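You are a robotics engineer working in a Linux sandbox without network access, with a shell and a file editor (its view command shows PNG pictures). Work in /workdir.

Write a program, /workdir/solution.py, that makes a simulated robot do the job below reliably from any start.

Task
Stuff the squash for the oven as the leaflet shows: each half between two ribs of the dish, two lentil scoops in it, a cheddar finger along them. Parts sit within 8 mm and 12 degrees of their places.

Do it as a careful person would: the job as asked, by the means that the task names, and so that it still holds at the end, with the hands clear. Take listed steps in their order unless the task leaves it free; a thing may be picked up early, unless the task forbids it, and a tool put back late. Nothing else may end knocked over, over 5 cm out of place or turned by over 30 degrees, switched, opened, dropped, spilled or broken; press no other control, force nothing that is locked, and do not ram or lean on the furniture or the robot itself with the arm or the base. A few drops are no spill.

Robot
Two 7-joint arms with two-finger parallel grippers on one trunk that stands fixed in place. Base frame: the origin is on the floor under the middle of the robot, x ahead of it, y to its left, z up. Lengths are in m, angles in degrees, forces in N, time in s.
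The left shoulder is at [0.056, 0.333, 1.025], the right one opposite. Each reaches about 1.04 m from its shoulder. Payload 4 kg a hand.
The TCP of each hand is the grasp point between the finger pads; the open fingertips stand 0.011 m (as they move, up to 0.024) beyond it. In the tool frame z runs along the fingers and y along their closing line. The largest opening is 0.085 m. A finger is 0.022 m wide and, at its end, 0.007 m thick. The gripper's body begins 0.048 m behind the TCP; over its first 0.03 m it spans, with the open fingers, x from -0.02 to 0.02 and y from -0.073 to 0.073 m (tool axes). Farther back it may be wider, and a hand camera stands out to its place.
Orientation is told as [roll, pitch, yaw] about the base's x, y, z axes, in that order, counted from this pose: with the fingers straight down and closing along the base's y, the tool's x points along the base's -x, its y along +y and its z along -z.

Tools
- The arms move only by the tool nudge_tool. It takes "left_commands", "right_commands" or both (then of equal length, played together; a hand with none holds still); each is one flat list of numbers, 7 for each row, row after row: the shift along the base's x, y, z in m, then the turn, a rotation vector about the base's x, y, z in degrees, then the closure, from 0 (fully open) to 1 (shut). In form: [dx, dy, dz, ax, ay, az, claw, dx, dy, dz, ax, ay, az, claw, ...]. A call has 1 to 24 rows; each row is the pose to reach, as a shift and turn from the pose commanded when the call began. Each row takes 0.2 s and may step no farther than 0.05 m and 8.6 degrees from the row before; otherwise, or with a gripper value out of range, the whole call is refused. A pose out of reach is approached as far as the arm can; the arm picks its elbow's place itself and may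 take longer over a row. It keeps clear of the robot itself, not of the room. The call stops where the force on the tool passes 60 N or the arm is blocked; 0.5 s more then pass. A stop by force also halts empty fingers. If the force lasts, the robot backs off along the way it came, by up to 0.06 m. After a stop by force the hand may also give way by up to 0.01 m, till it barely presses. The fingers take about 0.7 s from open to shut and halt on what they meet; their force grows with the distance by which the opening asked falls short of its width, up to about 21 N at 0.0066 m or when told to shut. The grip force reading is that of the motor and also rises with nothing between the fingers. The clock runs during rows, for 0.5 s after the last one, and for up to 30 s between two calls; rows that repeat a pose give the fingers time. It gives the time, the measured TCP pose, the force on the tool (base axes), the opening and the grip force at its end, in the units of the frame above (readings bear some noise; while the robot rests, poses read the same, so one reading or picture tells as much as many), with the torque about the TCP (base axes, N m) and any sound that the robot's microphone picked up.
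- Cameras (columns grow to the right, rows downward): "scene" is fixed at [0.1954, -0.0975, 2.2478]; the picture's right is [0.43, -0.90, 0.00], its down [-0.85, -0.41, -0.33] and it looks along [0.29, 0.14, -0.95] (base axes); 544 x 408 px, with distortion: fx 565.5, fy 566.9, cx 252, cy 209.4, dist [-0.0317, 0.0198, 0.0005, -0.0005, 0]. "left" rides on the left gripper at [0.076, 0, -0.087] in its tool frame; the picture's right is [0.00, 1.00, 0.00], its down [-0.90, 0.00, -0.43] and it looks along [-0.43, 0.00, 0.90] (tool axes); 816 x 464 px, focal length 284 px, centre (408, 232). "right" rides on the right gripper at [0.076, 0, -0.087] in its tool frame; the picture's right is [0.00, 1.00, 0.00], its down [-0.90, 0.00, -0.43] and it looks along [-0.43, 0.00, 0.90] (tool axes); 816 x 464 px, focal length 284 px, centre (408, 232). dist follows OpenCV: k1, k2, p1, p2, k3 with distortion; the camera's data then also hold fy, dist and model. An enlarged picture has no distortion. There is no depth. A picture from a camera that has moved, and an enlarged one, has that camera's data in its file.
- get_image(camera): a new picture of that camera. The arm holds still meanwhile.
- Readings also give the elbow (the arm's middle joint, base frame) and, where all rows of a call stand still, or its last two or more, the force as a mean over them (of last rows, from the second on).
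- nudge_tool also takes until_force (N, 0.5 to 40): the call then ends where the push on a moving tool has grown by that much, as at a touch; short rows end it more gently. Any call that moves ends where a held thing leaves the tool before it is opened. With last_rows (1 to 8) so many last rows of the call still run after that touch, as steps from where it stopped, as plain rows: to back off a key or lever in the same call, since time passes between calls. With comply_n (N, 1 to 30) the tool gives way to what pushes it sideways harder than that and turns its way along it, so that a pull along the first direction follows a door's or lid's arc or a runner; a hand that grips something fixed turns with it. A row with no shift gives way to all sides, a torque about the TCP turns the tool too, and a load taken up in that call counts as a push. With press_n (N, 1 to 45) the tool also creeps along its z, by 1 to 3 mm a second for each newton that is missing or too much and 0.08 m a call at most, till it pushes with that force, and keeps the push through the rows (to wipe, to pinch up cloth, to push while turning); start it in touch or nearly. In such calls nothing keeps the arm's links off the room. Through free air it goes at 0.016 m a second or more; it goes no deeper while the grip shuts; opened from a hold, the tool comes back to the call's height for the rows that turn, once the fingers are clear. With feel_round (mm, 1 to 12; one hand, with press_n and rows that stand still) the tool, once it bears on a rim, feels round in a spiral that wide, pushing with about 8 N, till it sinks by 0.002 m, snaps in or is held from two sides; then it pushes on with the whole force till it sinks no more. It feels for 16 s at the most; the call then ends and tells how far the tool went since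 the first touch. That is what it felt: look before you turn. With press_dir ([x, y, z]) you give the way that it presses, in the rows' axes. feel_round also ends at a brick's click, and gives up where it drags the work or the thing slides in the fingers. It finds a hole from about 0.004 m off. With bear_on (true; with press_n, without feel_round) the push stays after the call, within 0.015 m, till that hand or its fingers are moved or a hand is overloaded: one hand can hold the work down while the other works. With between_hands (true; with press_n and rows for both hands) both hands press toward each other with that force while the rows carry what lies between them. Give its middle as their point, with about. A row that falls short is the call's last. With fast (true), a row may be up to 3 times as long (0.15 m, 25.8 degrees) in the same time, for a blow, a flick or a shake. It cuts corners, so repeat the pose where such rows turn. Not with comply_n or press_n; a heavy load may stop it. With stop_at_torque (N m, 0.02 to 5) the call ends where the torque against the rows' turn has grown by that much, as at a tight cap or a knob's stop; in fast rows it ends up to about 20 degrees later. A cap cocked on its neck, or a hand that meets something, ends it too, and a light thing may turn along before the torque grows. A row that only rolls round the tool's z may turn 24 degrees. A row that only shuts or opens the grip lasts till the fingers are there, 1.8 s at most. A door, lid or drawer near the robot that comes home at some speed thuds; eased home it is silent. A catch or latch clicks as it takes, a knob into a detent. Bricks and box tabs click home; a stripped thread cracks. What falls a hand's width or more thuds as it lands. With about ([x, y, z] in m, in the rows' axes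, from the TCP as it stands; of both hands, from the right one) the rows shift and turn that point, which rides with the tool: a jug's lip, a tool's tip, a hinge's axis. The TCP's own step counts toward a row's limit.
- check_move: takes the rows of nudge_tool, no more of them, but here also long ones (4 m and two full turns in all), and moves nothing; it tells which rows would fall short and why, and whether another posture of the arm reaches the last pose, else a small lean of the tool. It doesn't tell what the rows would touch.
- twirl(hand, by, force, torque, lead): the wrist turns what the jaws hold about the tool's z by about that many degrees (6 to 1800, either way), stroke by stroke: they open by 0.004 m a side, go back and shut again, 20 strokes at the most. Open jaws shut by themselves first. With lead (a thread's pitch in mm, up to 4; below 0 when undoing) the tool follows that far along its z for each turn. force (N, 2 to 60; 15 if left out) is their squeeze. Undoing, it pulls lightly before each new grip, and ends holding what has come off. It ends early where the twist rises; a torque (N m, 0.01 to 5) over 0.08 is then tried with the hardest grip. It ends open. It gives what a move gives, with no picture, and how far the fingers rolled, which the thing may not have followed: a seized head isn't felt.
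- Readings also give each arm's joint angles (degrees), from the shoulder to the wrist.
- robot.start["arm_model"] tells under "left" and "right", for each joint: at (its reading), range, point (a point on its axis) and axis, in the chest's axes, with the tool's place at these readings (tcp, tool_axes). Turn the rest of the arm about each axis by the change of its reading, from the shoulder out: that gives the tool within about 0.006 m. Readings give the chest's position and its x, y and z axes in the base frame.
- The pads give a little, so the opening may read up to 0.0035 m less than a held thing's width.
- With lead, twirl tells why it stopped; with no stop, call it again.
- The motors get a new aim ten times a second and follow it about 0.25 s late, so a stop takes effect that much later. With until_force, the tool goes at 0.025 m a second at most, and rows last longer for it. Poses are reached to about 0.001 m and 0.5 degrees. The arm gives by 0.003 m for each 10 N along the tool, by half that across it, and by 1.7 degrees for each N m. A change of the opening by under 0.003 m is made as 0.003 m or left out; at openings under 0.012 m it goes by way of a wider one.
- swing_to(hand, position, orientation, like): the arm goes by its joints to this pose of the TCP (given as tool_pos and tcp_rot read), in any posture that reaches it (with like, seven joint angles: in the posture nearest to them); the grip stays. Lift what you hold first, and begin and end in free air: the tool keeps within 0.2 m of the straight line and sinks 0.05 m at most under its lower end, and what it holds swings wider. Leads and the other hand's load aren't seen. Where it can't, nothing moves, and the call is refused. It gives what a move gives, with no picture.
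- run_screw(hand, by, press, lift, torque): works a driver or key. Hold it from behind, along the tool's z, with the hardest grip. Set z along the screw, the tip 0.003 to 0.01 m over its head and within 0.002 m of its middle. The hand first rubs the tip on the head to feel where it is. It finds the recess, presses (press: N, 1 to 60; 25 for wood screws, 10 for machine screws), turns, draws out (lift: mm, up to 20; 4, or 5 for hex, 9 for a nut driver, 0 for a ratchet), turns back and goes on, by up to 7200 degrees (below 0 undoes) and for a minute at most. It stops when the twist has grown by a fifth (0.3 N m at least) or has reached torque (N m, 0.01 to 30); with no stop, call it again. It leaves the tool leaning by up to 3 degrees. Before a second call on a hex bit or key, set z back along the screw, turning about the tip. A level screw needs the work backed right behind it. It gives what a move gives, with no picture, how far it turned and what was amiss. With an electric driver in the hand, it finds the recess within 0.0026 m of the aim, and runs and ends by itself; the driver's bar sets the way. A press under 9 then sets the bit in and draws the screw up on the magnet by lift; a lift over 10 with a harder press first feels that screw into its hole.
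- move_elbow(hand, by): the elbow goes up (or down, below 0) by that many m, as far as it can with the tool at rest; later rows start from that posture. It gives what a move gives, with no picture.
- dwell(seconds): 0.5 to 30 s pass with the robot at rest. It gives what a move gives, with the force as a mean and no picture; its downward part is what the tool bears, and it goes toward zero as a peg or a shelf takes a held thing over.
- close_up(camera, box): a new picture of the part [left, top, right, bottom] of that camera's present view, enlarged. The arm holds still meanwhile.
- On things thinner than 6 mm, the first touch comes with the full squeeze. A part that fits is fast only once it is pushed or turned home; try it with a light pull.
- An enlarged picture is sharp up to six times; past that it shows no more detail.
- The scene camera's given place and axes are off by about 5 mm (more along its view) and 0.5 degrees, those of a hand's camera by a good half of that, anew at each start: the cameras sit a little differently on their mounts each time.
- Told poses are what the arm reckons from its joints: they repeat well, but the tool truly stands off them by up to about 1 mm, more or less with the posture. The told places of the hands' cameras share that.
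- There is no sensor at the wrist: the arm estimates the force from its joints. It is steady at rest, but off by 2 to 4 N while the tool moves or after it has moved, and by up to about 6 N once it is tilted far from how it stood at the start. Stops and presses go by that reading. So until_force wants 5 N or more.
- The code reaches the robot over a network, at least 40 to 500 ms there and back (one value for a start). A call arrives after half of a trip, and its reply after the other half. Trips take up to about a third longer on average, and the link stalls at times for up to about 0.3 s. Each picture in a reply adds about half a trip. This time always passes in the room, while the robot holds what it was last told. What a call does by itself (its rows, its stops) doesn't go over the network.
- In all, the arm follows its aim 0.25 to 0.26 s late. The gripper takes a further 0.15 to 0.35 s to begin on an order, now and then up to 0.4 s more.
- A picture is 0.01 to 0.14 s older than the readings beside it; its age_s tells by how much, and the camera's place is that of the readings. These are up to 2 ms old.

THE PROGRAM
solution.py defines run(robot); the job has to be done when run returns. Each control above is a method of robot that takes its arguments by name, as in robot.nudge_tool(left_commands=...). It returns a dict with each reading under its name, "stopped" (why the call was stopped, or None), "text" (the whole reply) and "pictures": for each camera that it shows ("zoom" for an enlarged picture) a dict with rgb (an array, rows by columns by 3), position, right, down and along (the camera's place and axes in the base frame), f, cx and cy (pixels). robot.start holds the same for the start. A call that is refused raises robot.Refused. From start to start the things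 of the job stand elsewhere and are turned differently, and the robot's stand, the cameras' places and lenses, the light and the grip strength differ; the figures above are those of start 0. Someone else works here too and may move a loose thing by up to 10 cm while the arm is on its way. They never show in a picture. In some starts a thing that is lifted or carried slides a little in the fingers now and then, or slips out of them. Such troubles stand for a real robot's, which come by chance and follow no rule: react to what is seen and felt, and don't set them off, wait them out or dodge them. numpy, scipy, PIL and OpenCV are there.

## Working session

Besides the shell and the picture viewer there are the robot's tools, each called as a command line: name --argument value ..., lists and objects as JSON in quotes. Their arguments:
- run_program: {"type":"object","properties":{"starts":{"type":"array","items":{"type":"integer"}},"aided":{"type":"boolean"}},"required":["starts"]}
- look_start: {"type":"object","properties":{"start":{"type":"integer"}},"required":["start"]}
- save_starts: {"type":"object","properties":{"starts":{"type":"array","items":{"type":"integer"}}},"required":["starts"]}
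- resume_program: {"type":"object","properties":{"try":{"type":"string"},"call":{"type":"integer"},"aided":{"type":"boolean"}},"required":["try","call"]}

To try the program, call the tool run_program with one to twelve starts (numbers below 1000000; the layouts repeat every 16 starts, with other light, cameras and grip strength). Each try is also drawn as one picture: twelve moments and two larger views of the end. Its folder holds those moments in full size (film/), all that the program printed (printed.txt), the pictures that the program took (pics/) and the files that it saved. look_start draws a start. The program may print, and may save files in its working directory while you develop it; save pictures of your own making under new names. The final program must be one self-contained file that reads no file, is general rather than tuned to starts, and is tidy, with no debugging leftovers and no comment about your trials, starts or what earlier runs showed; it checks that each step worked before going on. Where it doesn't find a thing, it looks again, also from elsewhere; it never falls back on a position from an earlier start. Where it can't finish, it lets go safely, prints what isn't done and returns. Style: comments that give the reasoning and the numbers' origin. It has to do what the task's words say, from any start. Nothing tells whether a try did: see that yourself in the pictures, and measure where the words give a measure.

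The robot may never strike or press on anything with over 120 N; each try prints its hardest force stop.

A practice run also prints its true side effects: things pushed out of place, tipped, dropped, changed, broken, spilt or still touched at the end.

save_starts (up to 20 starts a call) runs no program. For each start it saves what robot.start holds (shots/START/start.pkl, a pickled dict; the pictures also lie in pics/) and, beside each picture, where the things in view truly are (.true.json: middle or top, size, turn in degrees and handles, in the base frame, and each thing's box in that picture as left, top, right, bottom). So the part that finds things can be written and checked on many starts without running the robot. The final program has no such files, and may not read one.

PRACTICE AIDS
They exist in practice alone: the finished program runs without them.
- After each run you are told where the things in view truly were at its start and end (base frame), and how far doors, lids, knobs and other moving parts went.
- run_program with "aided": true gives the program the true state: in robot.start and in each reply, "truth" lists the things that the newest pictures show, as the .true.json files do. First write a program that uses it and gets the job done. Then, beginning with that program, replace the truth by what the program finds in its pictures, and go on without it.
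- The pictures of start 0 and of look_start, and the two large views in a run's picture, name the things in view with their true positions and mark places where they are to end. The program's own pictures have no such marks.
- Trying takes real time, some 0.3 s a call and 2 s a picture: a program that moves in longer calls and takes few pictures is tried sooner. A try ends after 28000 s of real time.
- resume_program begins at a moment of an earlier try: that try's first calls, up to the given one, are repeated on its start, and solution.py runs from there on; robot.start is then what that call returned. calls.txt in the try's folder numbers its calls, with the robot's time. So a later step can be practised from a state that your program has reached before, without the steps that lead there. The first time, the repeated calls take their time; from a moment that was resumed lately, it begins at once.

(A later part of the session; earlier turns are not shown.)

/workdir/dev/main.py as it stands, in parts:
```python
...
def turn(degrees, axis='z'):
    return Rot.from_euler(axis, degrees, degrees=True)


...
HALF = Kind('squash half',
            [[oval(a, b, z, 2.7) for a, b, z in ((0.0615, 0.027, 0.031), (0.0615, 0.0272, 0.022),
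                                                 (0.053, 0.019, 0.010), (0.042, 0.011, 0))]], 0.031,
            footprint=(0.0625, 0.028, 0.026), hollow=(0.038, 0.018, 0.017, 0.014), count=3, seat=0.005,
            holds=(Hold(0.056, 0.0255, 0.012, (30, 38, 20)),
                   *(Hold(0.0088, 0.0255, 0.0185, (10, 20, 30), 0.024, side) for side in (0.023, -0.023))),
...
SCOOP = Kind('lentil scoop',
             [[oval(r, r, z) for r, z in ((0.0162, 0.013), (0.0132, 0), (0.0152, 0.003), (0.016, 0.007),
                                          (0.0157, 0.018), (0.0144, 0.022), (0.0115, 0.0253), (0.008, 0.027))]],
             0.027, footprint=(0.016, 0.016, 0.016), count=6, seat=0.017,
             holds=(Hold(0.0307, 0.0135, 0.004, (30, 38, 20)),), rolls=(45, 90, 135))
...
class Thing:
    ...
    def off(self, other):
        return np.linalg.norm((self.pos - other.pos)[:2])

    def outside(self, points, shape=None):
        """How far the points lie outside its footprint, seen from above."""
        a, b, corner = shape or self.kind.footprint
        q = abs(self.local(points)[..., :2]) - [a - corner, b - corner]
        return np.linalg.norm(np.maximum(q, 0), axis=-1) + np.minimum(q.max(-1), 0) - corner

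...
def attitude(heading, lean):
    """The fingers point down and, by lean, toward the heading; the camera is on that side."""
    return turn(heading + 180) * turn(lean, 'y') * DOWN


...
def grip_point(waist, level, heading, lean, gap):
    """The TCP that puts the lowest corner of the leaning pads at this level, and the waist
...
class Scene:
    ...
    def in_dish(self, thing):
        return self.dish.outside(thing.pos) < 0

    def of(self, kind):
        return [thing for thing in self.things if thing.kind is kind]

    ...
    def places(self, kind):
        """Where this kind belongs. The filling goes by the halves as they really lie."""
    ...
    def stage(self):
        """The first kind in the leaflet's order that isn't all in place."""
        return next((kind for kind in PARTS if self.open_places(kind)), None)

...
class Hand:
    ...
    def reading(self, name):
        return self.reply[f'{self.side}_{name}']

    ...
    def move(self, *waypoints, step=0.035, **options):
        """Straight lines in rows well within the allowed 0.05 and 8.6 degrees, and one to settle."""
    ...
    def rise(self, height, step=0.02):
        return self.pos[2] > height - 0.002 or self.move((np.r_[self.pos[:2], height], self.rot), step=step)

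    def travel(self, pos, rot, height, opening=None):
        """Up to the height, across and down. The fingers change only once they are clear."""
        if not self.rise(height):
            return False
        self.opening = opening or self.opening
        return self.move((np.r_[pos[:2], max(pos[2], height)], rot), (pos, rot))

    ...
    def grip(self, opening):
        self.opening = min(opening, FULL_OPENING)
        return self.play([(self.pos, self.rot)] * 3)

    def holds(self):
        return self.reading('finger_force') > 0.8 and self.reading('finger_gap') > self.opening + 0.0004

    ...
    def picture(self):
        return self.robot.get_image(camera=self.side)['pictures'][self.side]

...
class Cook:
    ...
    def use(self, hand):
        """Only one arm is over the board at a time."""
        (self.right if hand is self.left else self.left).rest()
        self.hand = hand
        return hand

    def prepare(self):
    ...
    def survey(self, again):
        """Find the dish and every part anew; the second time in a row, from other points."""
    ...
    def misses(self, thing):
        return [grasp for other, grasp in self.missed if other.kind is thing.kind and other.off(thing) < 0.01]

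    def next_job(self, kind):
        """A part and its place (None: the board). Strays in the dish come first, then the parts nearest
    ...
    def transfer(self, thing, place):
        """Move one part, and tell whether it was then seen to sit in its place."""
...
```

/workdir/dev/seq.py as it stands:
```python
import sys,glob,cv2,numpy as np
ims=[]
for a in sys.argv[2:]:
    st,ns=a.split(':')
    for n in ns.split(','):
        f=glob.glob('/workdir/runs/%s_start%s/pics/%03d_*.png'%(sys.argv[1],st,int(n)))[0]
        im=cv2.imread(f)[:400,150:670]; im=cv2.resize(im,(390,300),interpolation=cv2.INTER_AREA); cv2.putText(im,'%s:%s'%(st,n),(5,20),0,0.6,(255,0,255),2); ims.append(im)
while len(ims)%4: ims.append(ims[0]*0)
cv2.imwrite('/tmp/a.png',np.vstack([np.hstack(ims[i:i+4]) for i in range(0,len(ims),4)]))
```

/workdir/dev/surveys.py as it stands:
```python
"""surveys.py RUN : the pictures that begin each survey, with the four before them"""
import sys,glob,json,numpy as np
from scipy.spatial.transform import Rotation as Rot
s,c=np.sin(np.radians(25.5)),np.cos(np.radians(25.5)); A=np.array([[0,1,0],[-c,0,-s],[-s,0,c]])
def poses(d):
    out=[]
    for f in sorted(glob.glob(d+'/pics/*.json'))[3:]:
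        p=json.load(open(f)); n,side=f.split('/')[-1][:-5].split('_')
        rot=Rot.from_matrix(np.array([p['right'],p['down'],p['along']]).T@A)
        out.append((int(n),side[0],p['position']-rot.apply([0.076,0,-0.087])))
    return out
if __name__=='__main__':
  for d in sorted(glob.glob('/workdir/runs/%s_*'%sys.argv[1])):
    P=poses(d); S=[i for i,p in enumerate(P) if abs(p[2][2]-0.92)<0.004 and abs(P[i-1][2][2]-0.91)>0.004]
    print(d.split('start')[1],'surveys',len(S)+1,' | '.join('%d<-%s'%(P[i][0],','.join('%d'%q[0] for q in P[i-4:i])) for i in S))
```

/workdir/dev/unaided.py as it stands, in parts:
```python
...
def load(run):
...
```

run_program --starts '[8001,8102,8203,8300,8400,8501,8602,8703,8804,8905,9006,9107]' --aided false

```text
start 8001: the program ran to its end; ended at 635 s after 315 calls; force stops 0; side effects: none; picture: runs/048_start8001/film.png
truly, at the start (base frame, m): hollow squash half middle [0.712, 0.255, 0.775], turned -90.0 degrees; lentil stuffing scoop middle [0.747, -0.295, 0.773], turned -90.0 degrees; lentil stuffing scoop middle [0.66, -0.308, 0.773], turned 34.0 degrees; cheddar finger middle [0.602, 0.225, 0.765], turned 0.0 degrees; hollow squash half middle [0.712, 0.172, 0.775], turned -90.0 degrees; lentil stuffing scoop middle [0.754, -0.346, 0.773], turned 129.0 degrees; lentil stuffing scoop middle [0.672, -0.365, 0.773], turned -90.0 degrees; cheddar finger middle [0.589, 0.104, 0.765], turned -114.0 degrees; hollow squash half middle [0.712, 0.089, 0.775], turned -90.0 degrees; lentil stuffing scoop middle [0.735, -0.429, 0.773], turned -157.0 degrees; lentil stuffing scoop middle [0.672, -0.435, 0.773], turned -90.0 degrees; cheddar finger middle [0.602, -0.365, 0.765], turned 0.0 degrees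; walnut carving board middle [0.672, -0.1, 0.755], turned -90.0 degrees; ribbed oven dish middle [0.694, -0.1, 0.773], turned -90.0 degrees
truly, at the end (base frame, m): hollow squash half middle [0.693, -0.018, 0.78], turned -90.0 degrees; lentil stuffing scoop middle [0.714, -0.017, 0.79], turned -60.0 degrees; lentil stuffing scoop middle [0.675, -0.018, 0.79], turned 35.0 degrees; cheddar finger middle [0.694, -0.019, 0.809], turned 91.0 degrees; hollow squash half middle [0.693, -0.1, 0.78], turned -90.0 degrees; lentil stuffing scoop middle [0.712, -0.101, 0.79], turned 131.0 degrees; lentil stuffing scoop middle [0.676, -0.101, 0.79], turned -90.0 degrees; cheddar finger middle [0.693, -0.1, 0.809], turned -89.0 degrees; hollow squash half middle [0.693, -0.183, 0.78], turned -90.0 degrees; lentil stuffing scoop middle [0.711, -0.184, 0.79], turned -157.0 degrees; lentil stuffing scoop middle [0.675, -0.182, 0.79], turned -91.0 degrees; cheddar finger middle [0.694, -0.182, 0.809], turned -90.0 degrees; cream side plate middle [0.708, 0.46, 0.76], turned -17.0 degrees
All three halves are stuffed.

start 8102: the program ran to its end; ended at 531 s after 253 calls; force stops 0; side effects: none; picture: runs/048_start8102/film.png
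truly, at the start (base frame, m): hollow squash half middle [0.712, 0.305, 0.775], turned -90.0 degrees; lentil stuffing scoop middle [0.747, -0.245, 0.773], turned -90.0 degrees; lentil stuffing scoop middle [0.672, -0.245, 0.773], turned -90.0 degrees; cheddar finger middle [0.589, 0.263, 0.765], turned 38.0 degrees; hollow squash half middle [0.712, 0.222, 0.775], turned -90.0 degrees; lentil stuffing scoop middle [0.747, -0.315, 0.773], turned -90.0 degrees; lentil stuffing scoop middle [0.672, -0.315, 0.773], turned -90.0 degrees; cheddar finger middle [0.602, 0.16, 0.765], turned 0.0 degrees; hollow squash half middle [0.712, 0.139, 0.775], turned -90.0 degrees; lentil stuffing scoop middle [0.747, -0.385, 0.773], turned -90.0 degrees; lentil stuffing scoop middle [0.672, -0.385, 0.773], turned -90.0 degrees; cheddar finger middle [0.597, -0.297, 0.765], turned -86.0 degrees; walnut carving board middle [0.672, -0.05, 0.755], turned -90.0 degrees; ribbed oven dish middle [0.694, -0.05, 0.773], turned -90.0 degrees
truly, at the end (base frame, m): hollow squash half middle [0.692, 0.032, 0.78], turned -90.0 degrees; lentil stuffing scoop middle [0.711, 0.03, 0.79], turned -91.0 degrees; lentil stuffing scoop middle [0.674, 0.032, 0.79], turned -90.0 degrees; cheddar finger middle [0.694, 0.032, 0.809], turned 90.0 degrees; hollow squash half middle [0.693, -0.05, 0.78], turned -90.0 degrees; lentil stuffing scoop middle [0.712, -0.048, 0.79], turned -90.0 degrees; lentil stuffing scoop middle [0.675, -0.05, 0.79], turned -91.0 degrees; cheddar finger middle [0.694, -0.049, 0.809], turned 89.0 degrees; hollow squash half middle [0.693, -0.133, 0.78], turned -90.0 degrees; lentil stuffing scoop middle [0.712, -0.134, 0.79], turned -91.0 degrees; lentil stuffing scoop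 middle [0.675, -0.132, 0.79], turned -90.0 degrees; cheddar finger middle [0.694, -0.132, 0.809], turned -91.0 degrees; cream side plate middle [0.728, 0.507, 0.76], turned 13.0 degrees
All three halves are stuffed.

start 8203: the program ran to its end; ended at 447 s after 274 calls; force stops 0; side effects: none; picture: runs/048_start8203/film.png
truly, at the start (base frame, m): hollow squash half middle [0.612, 0.255, 0.775], turned -90.0 degrees; lentil stuffing scoop middle [0.647, -0.295, 0.773], turned -90.0 degrees; lentil stuffing scoop middle [0.555, -0.308, 0.773], turned 147.0 degrees; cheddar finger middle [0.502, 0.225, 0.765], turned 0.0 degrees; hollow squash half middle [0.612, 0.172, 0.775], turned -90.0 degrees; lentil stuffing scoop middle [0.647, -0.365, 0.773], turned -90.0 degrees; lentil stuffing scoop middle [0.572, -0.365, 0.773], turned -90.0 degrees; cheddar finger middle [0.502, 0.11, 0.765], turned 0.0 degrees; hollow squash half middle [0.612, 0.089, 0.775], turned -90.0 degrees; lentil stuffing scoop middle [0.647, -0.435, 0.773], turned -90.0 degrees; lentil stuffing scoop middle [0.567, -0.45, 0.773], turned 6.0 degrees; cheddar finger middle [0.502, -0.365, 0.765], turned 0.0 degrees; ribbed oven dish middle [0.594, -0.1, 0.773], turned -90.0 degrees; walnut carving board middle [0.572, -0.1, 0.755], turned -90.0 degrees; squash leaflet middle [0.835, -0.285, 0.883], turned -88.0 degrees
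truly, at the end (base frame, m): hollow squash half middle [0.593, -0.018, 0.78], turned -90.0 degrees; lentil stuffing scoop middle [0.606, -0.019, 0.79], turned -91.0 degrees; lentil stuffing scoop middle [0.573, -0.017, 0.79], turned 148.0 degrees; cheddar finger middle [0.593, -0.018, 0.809], turned 90.0 degrees; hollow squash half middle [0.592, -0.099, 0.78], turned -90.0 degrees; lentil stuffing scoop middle [0.611, -0.1, 0.79], turned -90.0 degrees; lentil stuffing scoop middle [0.575, -0.099, 0.79], turned -90.0 degrees; cheddar finger middle [0.595, -0.099, 0.809], turned 90.0 degrees; hollow squash half middle [0.592, -0.182, 0.78], turned -90.0 degrees; lentil stuffing scoop middle [0.612, -0.183, 0.79], turned -91.0 degrees; lentil stuffing scoop middle [0.575, -0.182, 0.79], turned 11.0 degrees; cheddar finger middle [0.593, -0.182, 0.809], turned -90.0 degrees; cream side plate middle [0.731, 0.457, 0.76], turned 6.0 degrees
All three halves are stuffed.

start 8300: the program ran to its end; ended at 468 s after 243 calls; force stops 0; side effects: none; picture: runs/048_start8300/film.png
truly, at the start (base frame, m): hollow squash half middle [0.662, 0.305, 0.775], turned -90.0 degrees; lentil stuffing scoop middle [0.697, -0.245, 0.773], turned -90.0 degrees; lentil stuffing scoop middle [0.622, -0.245, 0.773], turned -90.0 degrees; cheddar finger middle [0.552, 0.275, 0.765], turned 0.0 degrees; hollow squash half middle [0.662, 0.222, 0.775], turned -90.0 degrees; lentil stuffing scoop middle [0.697, -0.315, 0.773], turned -90.0 degrees; lentil stuffing scoop middle [0.613, -0.305, 0.773], turned 131.0 degrees; cheddar finger middle [0.552, 0.16, 0.765], turned 0.0 degrees; hollow squash half middle [0.662, 0.139, 0.775], turned -90.0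 degrees; lentil stuffing scoop middle [0.697, -0.385, 0.773], turned -90.0 degrees; lentil stuffing scoop middle [0.622, -0.385, 0.773], turned -90.0 degrees; cheddar finger middle [0.552, -0.315, 0.765], turned 0.0 degrees; ribbed oven dish middle [0.644, -0.05, 0.773], turned -90.0 degrees; walnut carving board middle [0.622, -0.05, 0.755], turned -90.0 degrees; squash leaflet middle [0.885, -0.231, 0.883], turned -91.0 degrees
truly, at the end (base frame, m): hollow squash half middle [0.643, 0.032, 0.78], turned -90.0 degrees; lentil stuffing scoop middle [0.625, 0.032, 0.79], turned -91.0 degrees; lentil stuffing scoop middle [0.662, 0.031, 0.79], turned -90.0 degrees; cheddar finger middle [0.644, 0.031, 0.809], turned 90.0 degrees; hollow squash half middle [0.643, -0.05, 0.78], turned -90.0 degrees; lentil stuffing scoop middle [0.626, -0.05, 0.79], turned -91.0 degrees; lentil stuffing scoop middle [0.663, -0.05, 0.79], turned 136.0 degrees; cheddar finger middle [0.644, -0.049, 0.809], turned 90.0 degrees; hollow squash half middle [0.643, -0.133, 0.78], turned -90.0 degrees; lentil stuffing scoop middle [0.661, -0.133, 0.79], turned -90.0 degrees; lentil stuffing scoop middle [0.625, -0.133, 0.79], turned -90.0 degrees; cheddar finger middle [0.645, -0.132, 0.809], turned -91.0 degrees; cream side plate middle [0.658, 0.532, 0.76], turned -5.0 degrees
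All three halves are stuffed.

start 8400: the program ran to its end; ended at 477 s after 269 calls; force stops 0; side effects: none; picture: runs/048_start8400/film.png
truly, at the start (base frame, m): hollow squash half middle [0.712, 0.455, 0.775], turned -90.0 degrees; lentil stuffing scoop middle [0.747, -0.095, 0.773], turned -90.0 degrees; lentil stuffing scoop middle [0.68, -0.077, 0.773], turned -76.0 degrees; cheddar finger middle [0.602, 0.425, 0.765], turned 0.0 degrees; hollow squash half middle [0.712, 0.372, 0.775], turned -90.0 degrees; lentil stuffing scoop middle [0.756, -0.155, 0.773], turned -68.0 degrees; lentil stuffing scoop middle [0.672, -0.165, 0.773], turned -90.0 degrees; cheddar finger middle [0.602, 0.31, 0.765], turned 0.0 degrees; hollow squash half middle [0.712, 0.289, 0.775], turned -90.0 degrees; lentil stuffing scoop middle [0.747, -0.235, 0.773], turned -90.0 degrees; lentil stuffing scoop middle [0.672, -0.235, 0.773], turned -90.0 degrees; cheddar finger middle [0.602, -0.165, 0.765], turned 0.0 degrees; walnut carving board middle [0.672, 0.1, 0.755], turned -90.0 degrees; ribbed oven dish middle [0.694, 0.1, 0.773], turned -90.0 degrees; squash leaflet middle [0.933, -0.068, 0.883], turned -83.0 degrees
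truly, at the end (base frame, m): hollow squash half middle [0.694, 0.183, 0.78], turned -90.0 degrees; lentil stuffing scoop middle [0.675, 0.183, 0.79], turned -90.0 degrees; lentil stuffing scoop middle [0.714, 0.184, 0.79], turned -72.0 degrees; cheddar finger middle [0.695, 0.184, 0.809], turned 90.0 degrees; hollow squash half middle [0.692, 0.1, 0.78], turned -90.0 degrees; lentil stuffing scoop middle [0.711, 0.101, 0.79], turned -72.0 degrees; lentil stuffing scoop middle [0.674, 0.1, 0.79], turned -90.0 degrees; cheddar finger middle [0.693, 0.101, 0.809], turned 90.0 degrees; hollow squash half middle [0.692, 0.018, 0.78], turned -90.0 degrees; lentil stuffing scoop middle [0.71, 0.019, 0.79], turned -90.0 degrees; lentil stuffing scoop middle [0.674, 0.019, 0.79], turned -90.0 degrees; cheddar finger middle [0.694, 0.018, 0.809], turned -90.0 degrees; cream side plate middle [0.76, 0.658, 0.76], turned -8.0 degrees
All three halves are stuffed.

start 8501: the program ran to its end; ended at 440 s after 266 calls; force stops 0; side effects: none; picture: runs/048_start8501/film.png
truly, at the start (base frame, m): hollow squash half middle [0.712, 0.255, 0.775], turned -90.0 degrees; lentil stuffing scoop middle [0.747, -0.295, 0.773], turned -90.0 degrees; lentil stuffing scoop middle [0.666, -0.309, 0.773], turned -96.0 degrees; cheddar finger middle [0.583, 0.217, 0.765], turned 161.0 degrees; hollow squash half middle [0.712, 0.172, 0.775], turned -90.0 degrees; lentil stuffing scoop middle [0.747, -0.365, 0.773], turned -90.0 degrees; lentil stuffing scoop middle [0.672, -0.365, 0.773], turned -90.0 degrees; cheddar finger middle [0.588, 0.11, 0.765], turned -89.0 degrees; hollow squash half middle [0.712, 0.089, 0.775], turned -90.0 degrees; lentil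 stuffing scoop middle [0.747, -0.435, 0.773], turned -90.0 degrees; lentil stuffing scoop middle [0.672, -0.435, 0.773], turned -90.0 degrees; cheddar finger middle [0.602, -0.365, 0.765], turned 0.0 degrees; walnut carving board middle [0.672, -0.1, 0.755], turned -90.0 degrees; ribbed oven dish middle [0.694, -0.1, 0.773], turned -90.0 degrees
truly, at the end (base frame, m): hollow squash half middle [0.692, -0.019, 0.78], turned -90.0 degrees; lentil stuffing scoop middle [0.712, -0.02, 0.79], turned -90.0 degrees; lentil stuffing scoop middle [0.674, -0.019, 0.79], turned -99.0 degrees; cheddar finger middle [0.693, -0.019, 0.809], turned 90.0 degrees; hollow squash half middle [0.693, -0.101, 0.78], turned -90.0 degrees; lentil stuffing scoop middle [0.674, -0.1, 0.79], turned -90.0 degrees; lentil stuffing scoop middle [0.712, -0.101, 0.79], turned -91.0 degrees; cheddar finger middle [0.693, -0.101, 0.809], turned -89.0 degrees; hollow squash half middle [0.693, -0.183, 0.78], turned -91.0 degrees; lentil stuffing scoop middle [0.675, -0.183, 0.79], turned -72.0 degrees; lentil stuffing scoop middle [0.713, -0.183, 0.79], turned -91.0 degrees; cheddar finger middle [0.694, -0.184, 0.809], turned -90.0 degrees; cream side plate middle [0.745, 0.448, 0.76], turned -10.0 degrees
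All three halves are stuffed.

start 8602: the program ran to its end; ended at 438 s after 246 calls; force stops 0; side effects: none; picture: runs/048_start8602/film.png
truly, at the start (base frame, m): hollow squash half middle [0.712, 0.405, 0.775], turned -90.0 degrees; lentil stuffing scoop middle [0.747, -0.145, 0.773], turned -90.0 degrees; lentil stuffing scoop middle [0.672, -0.145, 0.773], turned -90.0 degrees; cheddar finger middle [0.602, 0.375, 0.765], turned 0.0 degrees; hollow squash half middle [0.712, 0.322, 0.775], turned -90.0 degrees; lentil stuffing scoop middle [0.747, -0.215, 0.773], turned -90.0 degrees; lentil stuffing scoop middle [0.672, -0.215, 0.773], turned -90.0 degrees; cheddar finger middle [0.602, 0.26, 0.765], turned 0.0 degrees; hollow squash half middle [0.712, 0.239, 0.775], turned -90.0 degrees; lentil stuffing scoop middle [0.734, -0.269, 0.773], turned -128.0 degrees; lentil stuffing scoop middle [0.672, -0.285, 0.773], turned -90.0 degrees; cheddar finger middle [0.593, -0.217, 0.765], turned -161.0 degrees; walnut carving board middle [0.672, 0.05, 0.755], turned -90.0 degrees; ribbed oven dish middle [0.694, 0.05, 0.773], turned -90.0 degrees
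truly, at the end (base frame, m): hollow squash half middle [0.693, 0.133, 0.78], turned -90.0 degrees; lentil stuffing scoop middle [0.676, 0.132, 0.79], turned -91.0 degrees; lentil stuffing scoop middle [0.713, 0.134, 0.79], turned -90.0 degrees; cheddar finger middle [0.694, 0.134, 0.809], turned 90.0 degrees; hollow squash half middle [0.693, 0.05, 0.78], turned -90.0 degrees; lentil stuffing scoop middle [0.713, 0.051, 0.79], turned -90.0 degrees; lentil stuffing scoop middle [0.675, 0.049, 0.79], turned -91.0 degrees; cheddar finger middle [0.694, 0.05, 0.809], turned 90.0 degrees; hollow squash half middle [0.693, -0.033, 0.78], turned -90.0 degrees; lentil stuffing scoop middle [0.713, -0.032, 0.79], turned -133.0 degrees; lentil stuffing scoop middle [0.674, -0.033, 0.79], turned -90.0 degrees; cheddar finger middle [0.694, -0.033, 0.809], turned -90.0 degrees; cream side plate middle [0.754, 0.612, 0.76], turned -7.0 degrees
All three halves are stuffed.

start 8703: the program ran to its end; ended at 506 s after 270 calls; force stops 0; side effects: none; picture: runs/048_start8703/film.png
truly, at the start (base frame, m): hollow squash half middle [0.712, 0.305, 0.775], turned -90.0 degrees; lentil stuffing scoop middle [0.747, -0.245, 0.773], turned -90.0 degrees; lentil stuffing scoop middle [0.672, -0.245, 0.773], turned -90.0 degrees; cheddar finger middle [0.602, 0.275, 0.765], turned 0.0 degrees; hollow squash half middle [0.712, 0.222, 0.775], turned -90.0 degrees; lentil stuffing scoop middle [0.747, -0.315, 0.773], turned -90.0 degrees; lentil stuffing scoop middle [0.672, -0.315, 0.773], turned -90.0 degrees; cheddar finger middle [0.602, 0.16, 0.765], turned 0.0 degrees; hollow squash half middle [0.712, 0.139, 0.775], turned -90.0 degrees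; lentil stuffing scoop middle [0.766, -0.366, 0.773], turned -53.0 degrees; lentil stuffing scoop middle [0.672, -0.385, 0.773], turned -90.0 degrees; cheddar finger middle [0.602, -0.315, 0.765], turned 0.0 degrees; walnut carving board middle [0.672, -0.05, 0.755], turned -90.0 degrees; ribbed oven dish middle [0.694, -0.05, 0.773], turned -90.0 degrees
truly, at the end (base frame, m): hollow squash half middle [0.693, 0.032, 0.78], turned -90.0 degrees; lentil stuffing scoop middle [0.675, 0.032, 0.79], turned -90.0 degrees; lentil stuffing scoop middle [0.712, 0.03, 0.79], turned -90.0 degrees; cheddar finger middle [0.694, 0.031, 0.809], turned 91.0 degrees; hollow squash half middle [0.693, -0.05, 0.78], turned -90.0 degrees; lentil stuffing scoop middle [0.706, -0.048, 0.79], turned -93.0 degrees; lentil stuffing scoop middle [0.673, -0.051, 0.79], turned -93.0 degrees; cheddar finger middle [0.694, -0.05, 0.809], turned 90.0 degrees; hollow squash half middle [0.693, -0.132, 0.78], turned -90.0 degrees; lentil stuffing scoop middle [0.674, -0.131, 0.79], turned -49.0 degrees; lentil stuffing scoop middle [0.713, -0.131, 0.79], turned -90.0 degrees; cheddar finger middle [0.694, -0.133, 0.809], turned -90.0 degrees; cream side plate middle [0.702, 0.53, 0.76], turned 32.0 degrees
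All three halves are stuffed.

start 8804: the program ran to its end; ended at 725 s after 401 calls; force stops 0; side effects: none; picture: runs/048_start8804/film.png
truly, at the start (base frame, m): hollow squash half middle [0.662, 0.405, 0.775], turned -90.0 degrees; lentil stuffing scoop middle [0.697, -0.145, 0.773], turned -90.0 degrees; lentil stuffing scoop middle [0.622, -0.145, 0.773], turned -90.0 degrees; cheddar finger middle [0.552, 0.375, 0.765], turned 0.0 degrees; hollow squash half middle [0.662, 0.322, 0.775], turned -90.0 degrees; lentil stuffing scoop middle [0.697, -0.215, 0.773], turned -90.0 degrees; lentil stuffing scoop middle [0.622, -0.215, 0.773], turned -90.0 degrees; cheddar finger middle [0.552, 0.26, 0.765], turned 0.0 degrees; hollow squash half middle [0.662, 0.239, 0.775], turned -90.0 degrees; lentil stuffing scoop middle [0.697, -0.285, 0.773], turned -90.0 degrees; lentil stuffing scoop middle [0.622, -0.285, 0.773], turned -90.0 degrees; cheddar finger middle [0.532, -0.224, 0.765], turned -67.0 degrees; walnut carving board middle [0.622, 0.05, 0.755], turned -90.0 degrees; ribbed oven dish middle [0.644, 0.05, 0.773], turned -90.0 degrees
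truly, at the end (base frame, m): hollow squash half middle [0.643, 0.131, 0.78], turned -90.0 degrees; lentil stuffing scoop middle [0.624, 0.132, 0.79], turned -89.0 degrees; lentil stuffing scoop middle [0.663, 0.131, 0.79], turned 1.0 degrees; cheddar finger middle [0.643, 0.131, 0.809], turned 91.0 degrees; hollow squash half middle [0.643, 0.049, 0.78], turned -90.0 degrees; lentil stuffing scoop middle [0.661, 0.048, 0.79], turned -92.0 degrees; lentil stuffing scoop middle [0.624, 0.05, 0.79], turned -90.0 degrees; cheddar finger middle [0.644, 0.049, 0.809], turned 90.0 degrees; hollow squash half middle [0.643, -0.034, 0.78], turned -90.0 degrees; lentil stuffing scoop middle [0.664, -0.034, 0.79], turned 71.0 degrees; lentil stuffing scoop middle [0.624, -0.034, 0.79], turned -91.0 degrees; cheddar finger middle [0.644, -0.034, 0.809], turned -90.0 degrees; cream side plate middle [0.698, 0.611, 0.76], turned 8.0 degrees
All three halves are stuffed.

start 8905: the program ran to its end; ended at 466 s after 247 calls; force stops 0; side effects: none; picture: runs/048_start8905/film.png
truly, at the start (base frame, m): hollow squash half middle [0.662, 0.405, 0.775], turned -90.0 degrees; lentil stuffing scoop middle [0.689, -0.152, 0.773], turned 116.0 degrees; lentil stuffing scoop middle [0.633, -0.157, 0.773], turned -67.0 degrees; cheddar finger middle [0.552, 0.375, 0.765], turned 0.0 degrees; hollow squash half middle [0.662, 0.322, 0.775], turned -90.0 degrees; lentil stuffing scoop middle [0.697, -0.215, 0.773], turned -90.0 degrees; lentil stuffing scoop middle [0.635, -0.21, 0.773], turned -7.0 degrees; cheddar finger middle [0.566, 0.244, 0.765], turned -10.0 degrees; hollow squash half middle [0.662, 0.239, 0.775], turned -90.0 degrees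; lentil stuffing scoop middle [0.697, -0.285, 0.773], turned -90.0 degrees; lentil stuffing scoop middle [0.622, -0.285, 0.773], turned -90.0 degrees; cheddar finger middle [0.552, -0.215, 0.765], turned 0.0 degrees; ribbed oven dish middle [0.644, 0.05, 0.773], turned -90.0 degrees; walnut carving board middle [0.622, 0.05, 0.755], turned -90.0 degrees; cream side plate middle [0.651, 0.631, 0.76], turned 16.0 degrees; dinner fork middle [0.855, 0.217, 0.772], turned 19.0 degrees
truly, at the end (base frame, m): hollow squash half middle [0.643, 0.132, 0.78], turned -90.0 degrees; lentil stuffing scoop middle [0.663, 0.131, 0.79], turned 116.0 degrees; lentil stuffing scoop middle [0.625, 0.133, 0.79], turned -109.0 degrees; cheddar finger middle [0.644, 0.132, 0.809], turned 91.0 degrees; hollow squash half middle [0.643, 0.05, 0.78], turned -89.0 degrees; lentil stuffing scoop middle [0.624, 0.05, 0.79], turned -90.0 degrees; lentil stuffing scoop middle [0.658, 0.052, 0.79], turned -11.0 degrees; cheddar finger middle [0.645, 0.05, 0.809], turned 90.0 degrees; hollow squash half middle [0.643, -0.033, 0.78], turned -90.0 degrees; lentil stuffing scoop middle [0.662, -0.032, 0.79], turned -91.0 degrees; lentil stuffing scoop middle [0.625, -0.032, 0.79], turned -91.0 degrees; cheddar finger middle [0.644, -0.033, 0.809], turned -90.0 degrees; cream side plate middle [0.651, 0.631, 0.76], turned 16.0 degrees
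All three halves are stuffed.

start 9006: the program ran to its end; ended at 448 s after 264 calls; force stops 0; side effects: none; picture: runs/048_start9006/film.png
truly, at the start (base frame, m): hollow squash half middle [0.612, 0.405, 0.775], turned -90.0 degrees; lentil stuffing scoop middle [0.647, -0.145, 0.773], turned -90.0 degrees; lentil stuffing scoop middle [0.572, -0.145, 0.773], turned -90.0 degrees; cheddar finger middle [0.502, 0.375, 0.765], turned 0.0 degrees; hollow squash half middle [0.612, 0.322, 0.775], turned -90.0 degrees; lentil stuffing scoop middle [0.643, -0.208, 0.773], turned 106.0 degrees; lentil stuffing scoop middle [0.572, -0.215, 0.773], turned -90.0 degrees; cheddar finger middle [0.502, 0.26, 0.765], turned 0.0 degrees; hollow squash half middle [0.612, 0.239, 0.775], turned -90.0 degrees; lentil stuffing scoop middle [0.647, -0.285, 0.773], turned -90.0 degrees; lentil stuffing scoop middle [0.572, -0.285, 0.773], turned -90.0 degrees; cheddar finger middle [0.502, -0.215, 0.765], turned 0.0 degrees; ribbed oven dish middle [0.594, 0.05, 0.773], turned -90.0 degrees; walnut carving board middle [0.572, 0.05, 0.755], turned -90.0 degrees
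truly, at the end (base frame, m): hollow squash half middle [0.592, 0.131, 0.78], turned -90.0 degrees; lentil stuffing scoop middle [0.611, 0.131, 0.79], turned -96.0 degrees; lentil stuffing scoop middle [0.574, 0.131, 0.79], turned -90.0 degrees; cheddar finger middle [0.593, 0.131, 0.809], turned 91.0 degrees; hollow squash half middle [0.593, 0.05, 0.78], turned -90.0 degrees; lentil stuffing scoop middle [0.614, 0.05, 0.79], turned 103.0 degrees; lentil stuffing scoop middle [0.574, 0.05, 0.79], turned -90.0 degrees; cheddar finger middle [0.595, 0.051, 0.809], turned 90.0 degrees; hollow squash half middle [0.593, -0.032, 0.78], turned -89.0 degrees; lentil stuffing scoop middle [0.613, -0.031, 0.79], turned -90.0 degrees; lentil stuffing scoop middle [0.575, -0.032, 0.79], turned -90.0 degrees; cheddar finger middle [0.595, -0.033, 0.809], turned -89.0 degrees; cream side plate middle [0.615, 0.567, 0.76], turned 1.0 degrees
All three halves are stuffed.

start 9107: the program ran to its end; ended at 514 s after 270 calls; force stops 0; side effects: none; picture: runs/048_start9107/film.png
truly, at the start (base frame, m): hollow squash half middle [0.612, 0.355, 0.775], turned -90.0 degrees; lentil stuffing scoop middle [0.647, -0.195, 0.773], turned -90.0 degrees; lentil stuffing scoop middle [0.572, -0.195, 0.773], turned -90.0 degrees; cheddar finger middle [0.485, 0.319, 0.765], turned -4.0 degrees; hollow squash half middle [0.612, 0.272, 0.775], turned -90.0 degrees; lentil stuffing scoop middle [0.647, -0.265, 0.773], turned -90.0 degrees; lentil stuffing scoop middle [0.572, -0.265, 0.773], turned -90.0 degrees; cheddar finger middle [0.49, 0.22, 0.765], turned -38.0 degrees; hollow squash half middle [0.612, 0.189, 0.775], turned -90.0 degrees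; lentil stuffing scoop middle [0.647, -0.335, 0.773], turned -90.0 degrees; lentil stuffing scoop middle [0.561, -0.326, 0.773], turned 115.0 degrees; cheddar finger middle [0.5, -0.278, 0.765], turned 167.0 degrees; ribbed oven dish middle [0.594, 0.0, 0.773], turned -90.0 degrees; walnut carving board middle [0.572, 0.0, 0.755], turned -90.0 degrees; cream side plate middle [0.598, 0.543, 0.76], turned 0.0 degrees; dinner fork middle [0.805, 0.167, 0.772], turned 19.0 degrees
truly, at the end (base frame, m): hollow squash half middle [0.593, 0.082, 0.78], turned -90.0 degrees; lentil stuffing scoop middle [0.611, 0.081, 0.79], turned -89.0 degrees; lentil stuffing scoop middle [0.575, 0.081, 0.79], turned -90.0 degrees; cheddar finger middle [0.594, 0.081, 0.809], turned 91.0 degrees; hollow squash half middle [0.593, -0.001, 0.78], turned -90.0 degrees; lentil stuffing scoop middle [0.612, 0.0, 0.79], turned -91.0 degrees; lentil stuffing scoop middle [0.575, -0.001, 0.79], turned -91.0 degrees; cheddar finger middle [0.594, -0.002, 0.809], turned -90.0 degrees; hollow squash half middle [0.593, -0.082, 0.78], turned -90.0 degrees; lentil stuffing scoop middle [0.613, -0.083, 0.79], turned -90.0 degrees; lentil stuffing scoop middle [0.576, -0.082, 0.79], turned 114.0 degrees; cheddar finger middle [0.594, -0.082, 0.809], turned 90.0 degrees; cream side plate middle [0.598, 0.543, 0.76], turned 0.0 degrees
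All three halves are stuffed.
```

```bash
cd /workdir; python3 dev/surveys.py 048
```

```text
8001 surveys 7 76<-58,63,66,68 | 111<-96,102,105,109 | 228<-213,219,221,225 | 269<-252,256,260,263 | 315<-296,301,305,307 | 347<-333,338,340,344
8102 surveys 4 94<-77,84,86,92 | 215<-201,207,209,213 | 283<-269,274,277,281
8203 surveys 5 42<-28,30,33,35 | 109<-91,97,99,106 | 229<-215,220,222,227 | 300<-286,291,293,298
8300 surveys 4 83<-67,74,76,81 | 203<-188,194,196,200 | 271<-257,262,265,269
8400 surveys 5 85<-68,74,77,83 | 204<-190,196,198,202 | 263<-248,252,257,259 | 296<-281,287,290,294
8501 surveys 5 85<-68,74,77,82 | 192<-180,184,186,188 | 225<-211,216,218,223 | 292<-278,284,286,290
8602 surveys 4 84<-68,74,77,81 | 205<-191,197,199,203 | 273<-259,265,267,271
8703 surveys 5 83<-67,73,76,80 | 204<-188,194,196,201 | 267<-247,252,257,259 | 299<-285,290,293,297
8804 surveys 9 43<-28,30,33,35 | 109<-94,100,102,107 | 141<-127,132,135,139 | 249<-234,240,243,247 | 286<-265,267,269,274 | 323<-306,308,310,313 | 371<-357,363,365,369 | 436<-423,428,430,434
8905 surveys 4 84<-68,75,77,82 | 207<-192,198,200,204 | 275<-261,266,268,272
9006 surveys 5 51<-37,42,45,47 | 107<-90,96,99,104 | 223<-208,214,216,220 | 290<-276,282,284,288
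9107 surveys 5 87<-71,77,80,84 | 205<-190,195,198,203 | 267<-250,254,259,261 | 300<-286,291,293,298
```

```bash
cd /workdir && for s in 8001 8804; do echo $s $(ls runs/048_start$s/pics/*.png | sed 's/.*\///; s/_.*//' | tr '\n' ' '); done; python3 dev/seq.py 048 8804:33,35,43,45 8804:132,135,139,141 8804:267,269,274,286 8804:308,310,313,323 8804:357,363,365,369
```

```text
8001 000 000 000 010 014 015 018 022 026 029 035 039 044 047 049 056 058 063 066 068 076 078 082 084 087 089 094 096 102 105 109 111 114 118 120 122 124 127 129 135 137 141 144 146 152 154 158 160 163 168 171 176 178 180 186 188 193 195 197 203 205 209 211 213 219 221 225 228 230 233 235 237 240 242 244 250 252 256 260 263 269 271 275 277 279 281 285 288 293 296 301 305 307 315 317 320 322 324 326 331 333 338 340 344 347 349 352 354 356 358
8804 000 000 000 010 014 015 018 022 026 028 030 033 035 043 045 049 053 056 062 065 070 072 075 081 083 089 092 094 100 102 107 109 112 115 118 120 122 124 127 132 135 139 141 144 147 149 152 154 156 158 160 163 165 171 173 178 183 185 191 193 197 199 201 207 209 213 216 218 223 225 230 232 234 240 243 247 249 251 255 257 259 261 263 265 267 269 274 286 288 293 295 297 300 304 306 308 310 313 323 326 329 331 333 335 340 342 347 349 353 355 357 363 365 369 371 373 376 378 380 383 385 387 392 394 398 403 405 410 412 416 421 423 428 430 434 436 438 442 444 446 448
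```

View /tmp/a.png

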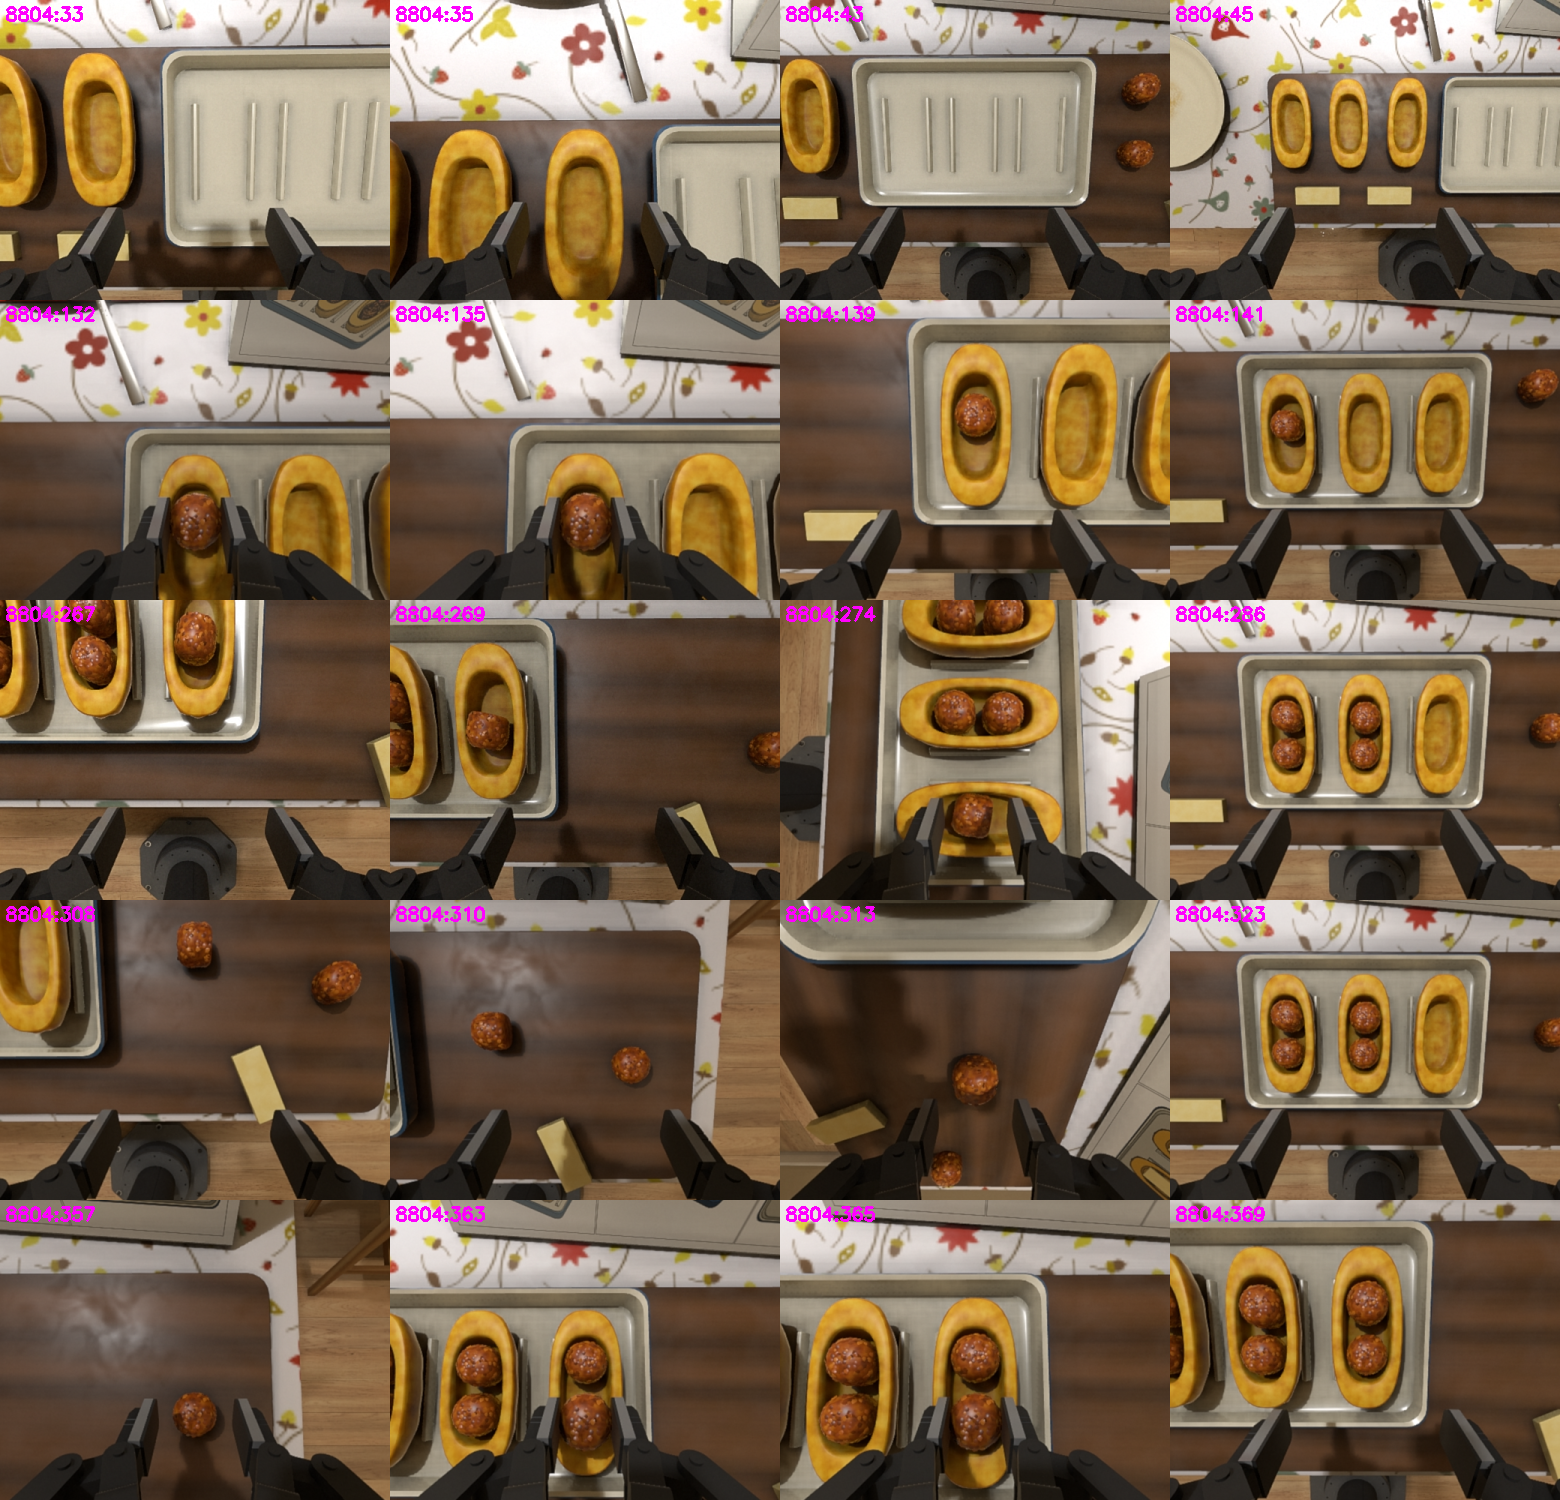

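```bash
cd /workdir && cat > dev/hop_exp2.py <<'EOF'


import pickle, traceback
_T = {}
class _Spy:
    def __init__(s, robot): s.r = robot; s.start = robot.start; s.Refused = robot.Refused
    def __getattr__(s, k):
        f = getattr(s.r, k)
        def g(**kw):
            r = f(**kw)
            if r.get('pictures'): _T['truth'] = r.get('truth')
            return r
        return g
_ROWS = []
def _near(word, p):
    return min((t for t in _T['truth'] if word in t['name']), key=lambda t: np.linalg.norm(np.array(t['centre'])[:2] - p[:2]))
SCOOP_SPOTS = (0.0, 0.0)
VARIANTS = [(16, 0), (13, 0), (10, 0), (7, 0), (16, 6), (16, 12)]
CYCLES = 216
def _exp(robot):
    cook = Cook(robot); sc = cook.scene; cook.prepare()
    for _ in range(5):
        cook.survey(False)
        if sc.stage() is not HALF: break
        job = cook.next_job(HALF)
        while job and cook.transfer(*job) and sc.stage() is HALF: job = cook.next_job(HALF)
    hand, rot, n, slot = cook.right, attitude(90, 30), 0, 0
    for attempt in range(30):
        if attempt: cook.survey(False)
        half = sc.places(HALF)[slot]
        inside = [t for t in sc.of(SCOOP) if half.outside(t.pos) < 0]
        if inside and len(cook.misses(inside[0])) > 2:
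            slot += 1
            if slot > 2: return
            continue
        if not inside:
            loose = [t for t in sc.of(SCOOP) if not sc.in_dish(t) and t.pos[1] < sc.dish.pos[1] and t.tilt < 9 and len(cook.misses(t)) < 2]
            if not loose: return
            if not cook.transfer(loose[0], sc.places(SCOOP)[2 * slot]): continue
        elif inside[0].tilt > 9 or inside[0].off(half) > 0.007:
            cook.transfer(inside[0], sc.places(SCOOP)[2 * slot]); continue
        cook.use(hand).travel(half.pos + [0, -0.01, 0.075], rot, cook.safe_height, 0.040); hand.picture()
        while n < CYCLES:
            s, h = _near('scoop', half.pos), _near('hollow', half.pos); sp, hp = np.array(s['centre']), np.array(h['centre'])
            if s['tilt'] > 3 or abs(sp[0] - hp[0]) > 0.0085: break
            drop, tilt = v = VARIANTS[n % len(VARIANTS)]; n += 1
            pos = grip_point(np.r_[sp[:2], 0.7905], 0.777 + 0.007, 90, 30, 0.0307)
            if hand.opening > 0.041: hand.opening = 0.039
            hand.move((np.r_[pos[:2], max(hand.pos[2], pos[2] + 0.014)], rot), (pos, rot), step=0.007)
            hand.grip(0.028)
            goal = np.r_[hp[:2], 0.7905 + drop / 1000]; swing = turn(tilt * (-1) ** (n // len(VARIANTS)), 'y')
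            hand.move((goal + swing.apply(pos - np.r_[sp[:2], 0.7905]), swing * rot), step=0.006)
            held, force = hand.holds(), hand.reading('finger_force')
            hand.grip(0.047); hand.picture()
            if held: _ROWS.append(dict(v=v, sign=(-1) ** (n // len(VARIANTS)), h=h, s=s, t=_near('scoop', hp), h2=_near('hollow', hp), force=force))
        if n >= CYCLES: return
        hand.rise(cook.safe_height)
def run(robot):
    try: _exp(_Spy(robot))
    except Exception: print(traceback.format_exc()[-900:])
    pickle.dump(_ROWS, open('rows.pkl', 'wb')); print(len(_ROWS), 'drops')
EOF
cat > dev/hop_rows2.py <<'EOF'
import pickle,glob,sys,numpy as np
R=sum((pickle.load(open(p,'rb')) for a in sys.argv[1:] for p in sorted(glob.glob('/workdir/runs/%s_*/rows.pkl'%a))),[])
c=lambda x:np.array(x['centre'])
for v in dict.fromkeys(r['v'] for r in R):
    B=[r for r in R if r['v']==v]
    hop=np.array([1000*(c(r['t'])-c(r['h']))[:2] for r in B]); d=np.hypot(*hop.T)
    print(v,'n %d mean %.2f'%(len(B),d.mean()),'|hopx| hist',np.bincount(np.round(abs(hop[:,0])).astype(int)),'signed %.1f'%np.mean(hop[:,0]*[r['sign'] for r in B]),'|hopy|',np.bincount(np.round(abs(hop[:,1])).astype(int)),'tilted',[r['t']['tilt'] for r in B if r['t']['tilt']>2],'half moved',sum(np.linalg.norm(c(r['h2'])-c(r['h']))>0.0005 for r in B))
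EOF
cat dev/main.py dev/hop_exp2.py > solution.py; python3 -c "import solution"
```

```text
(no output)
```

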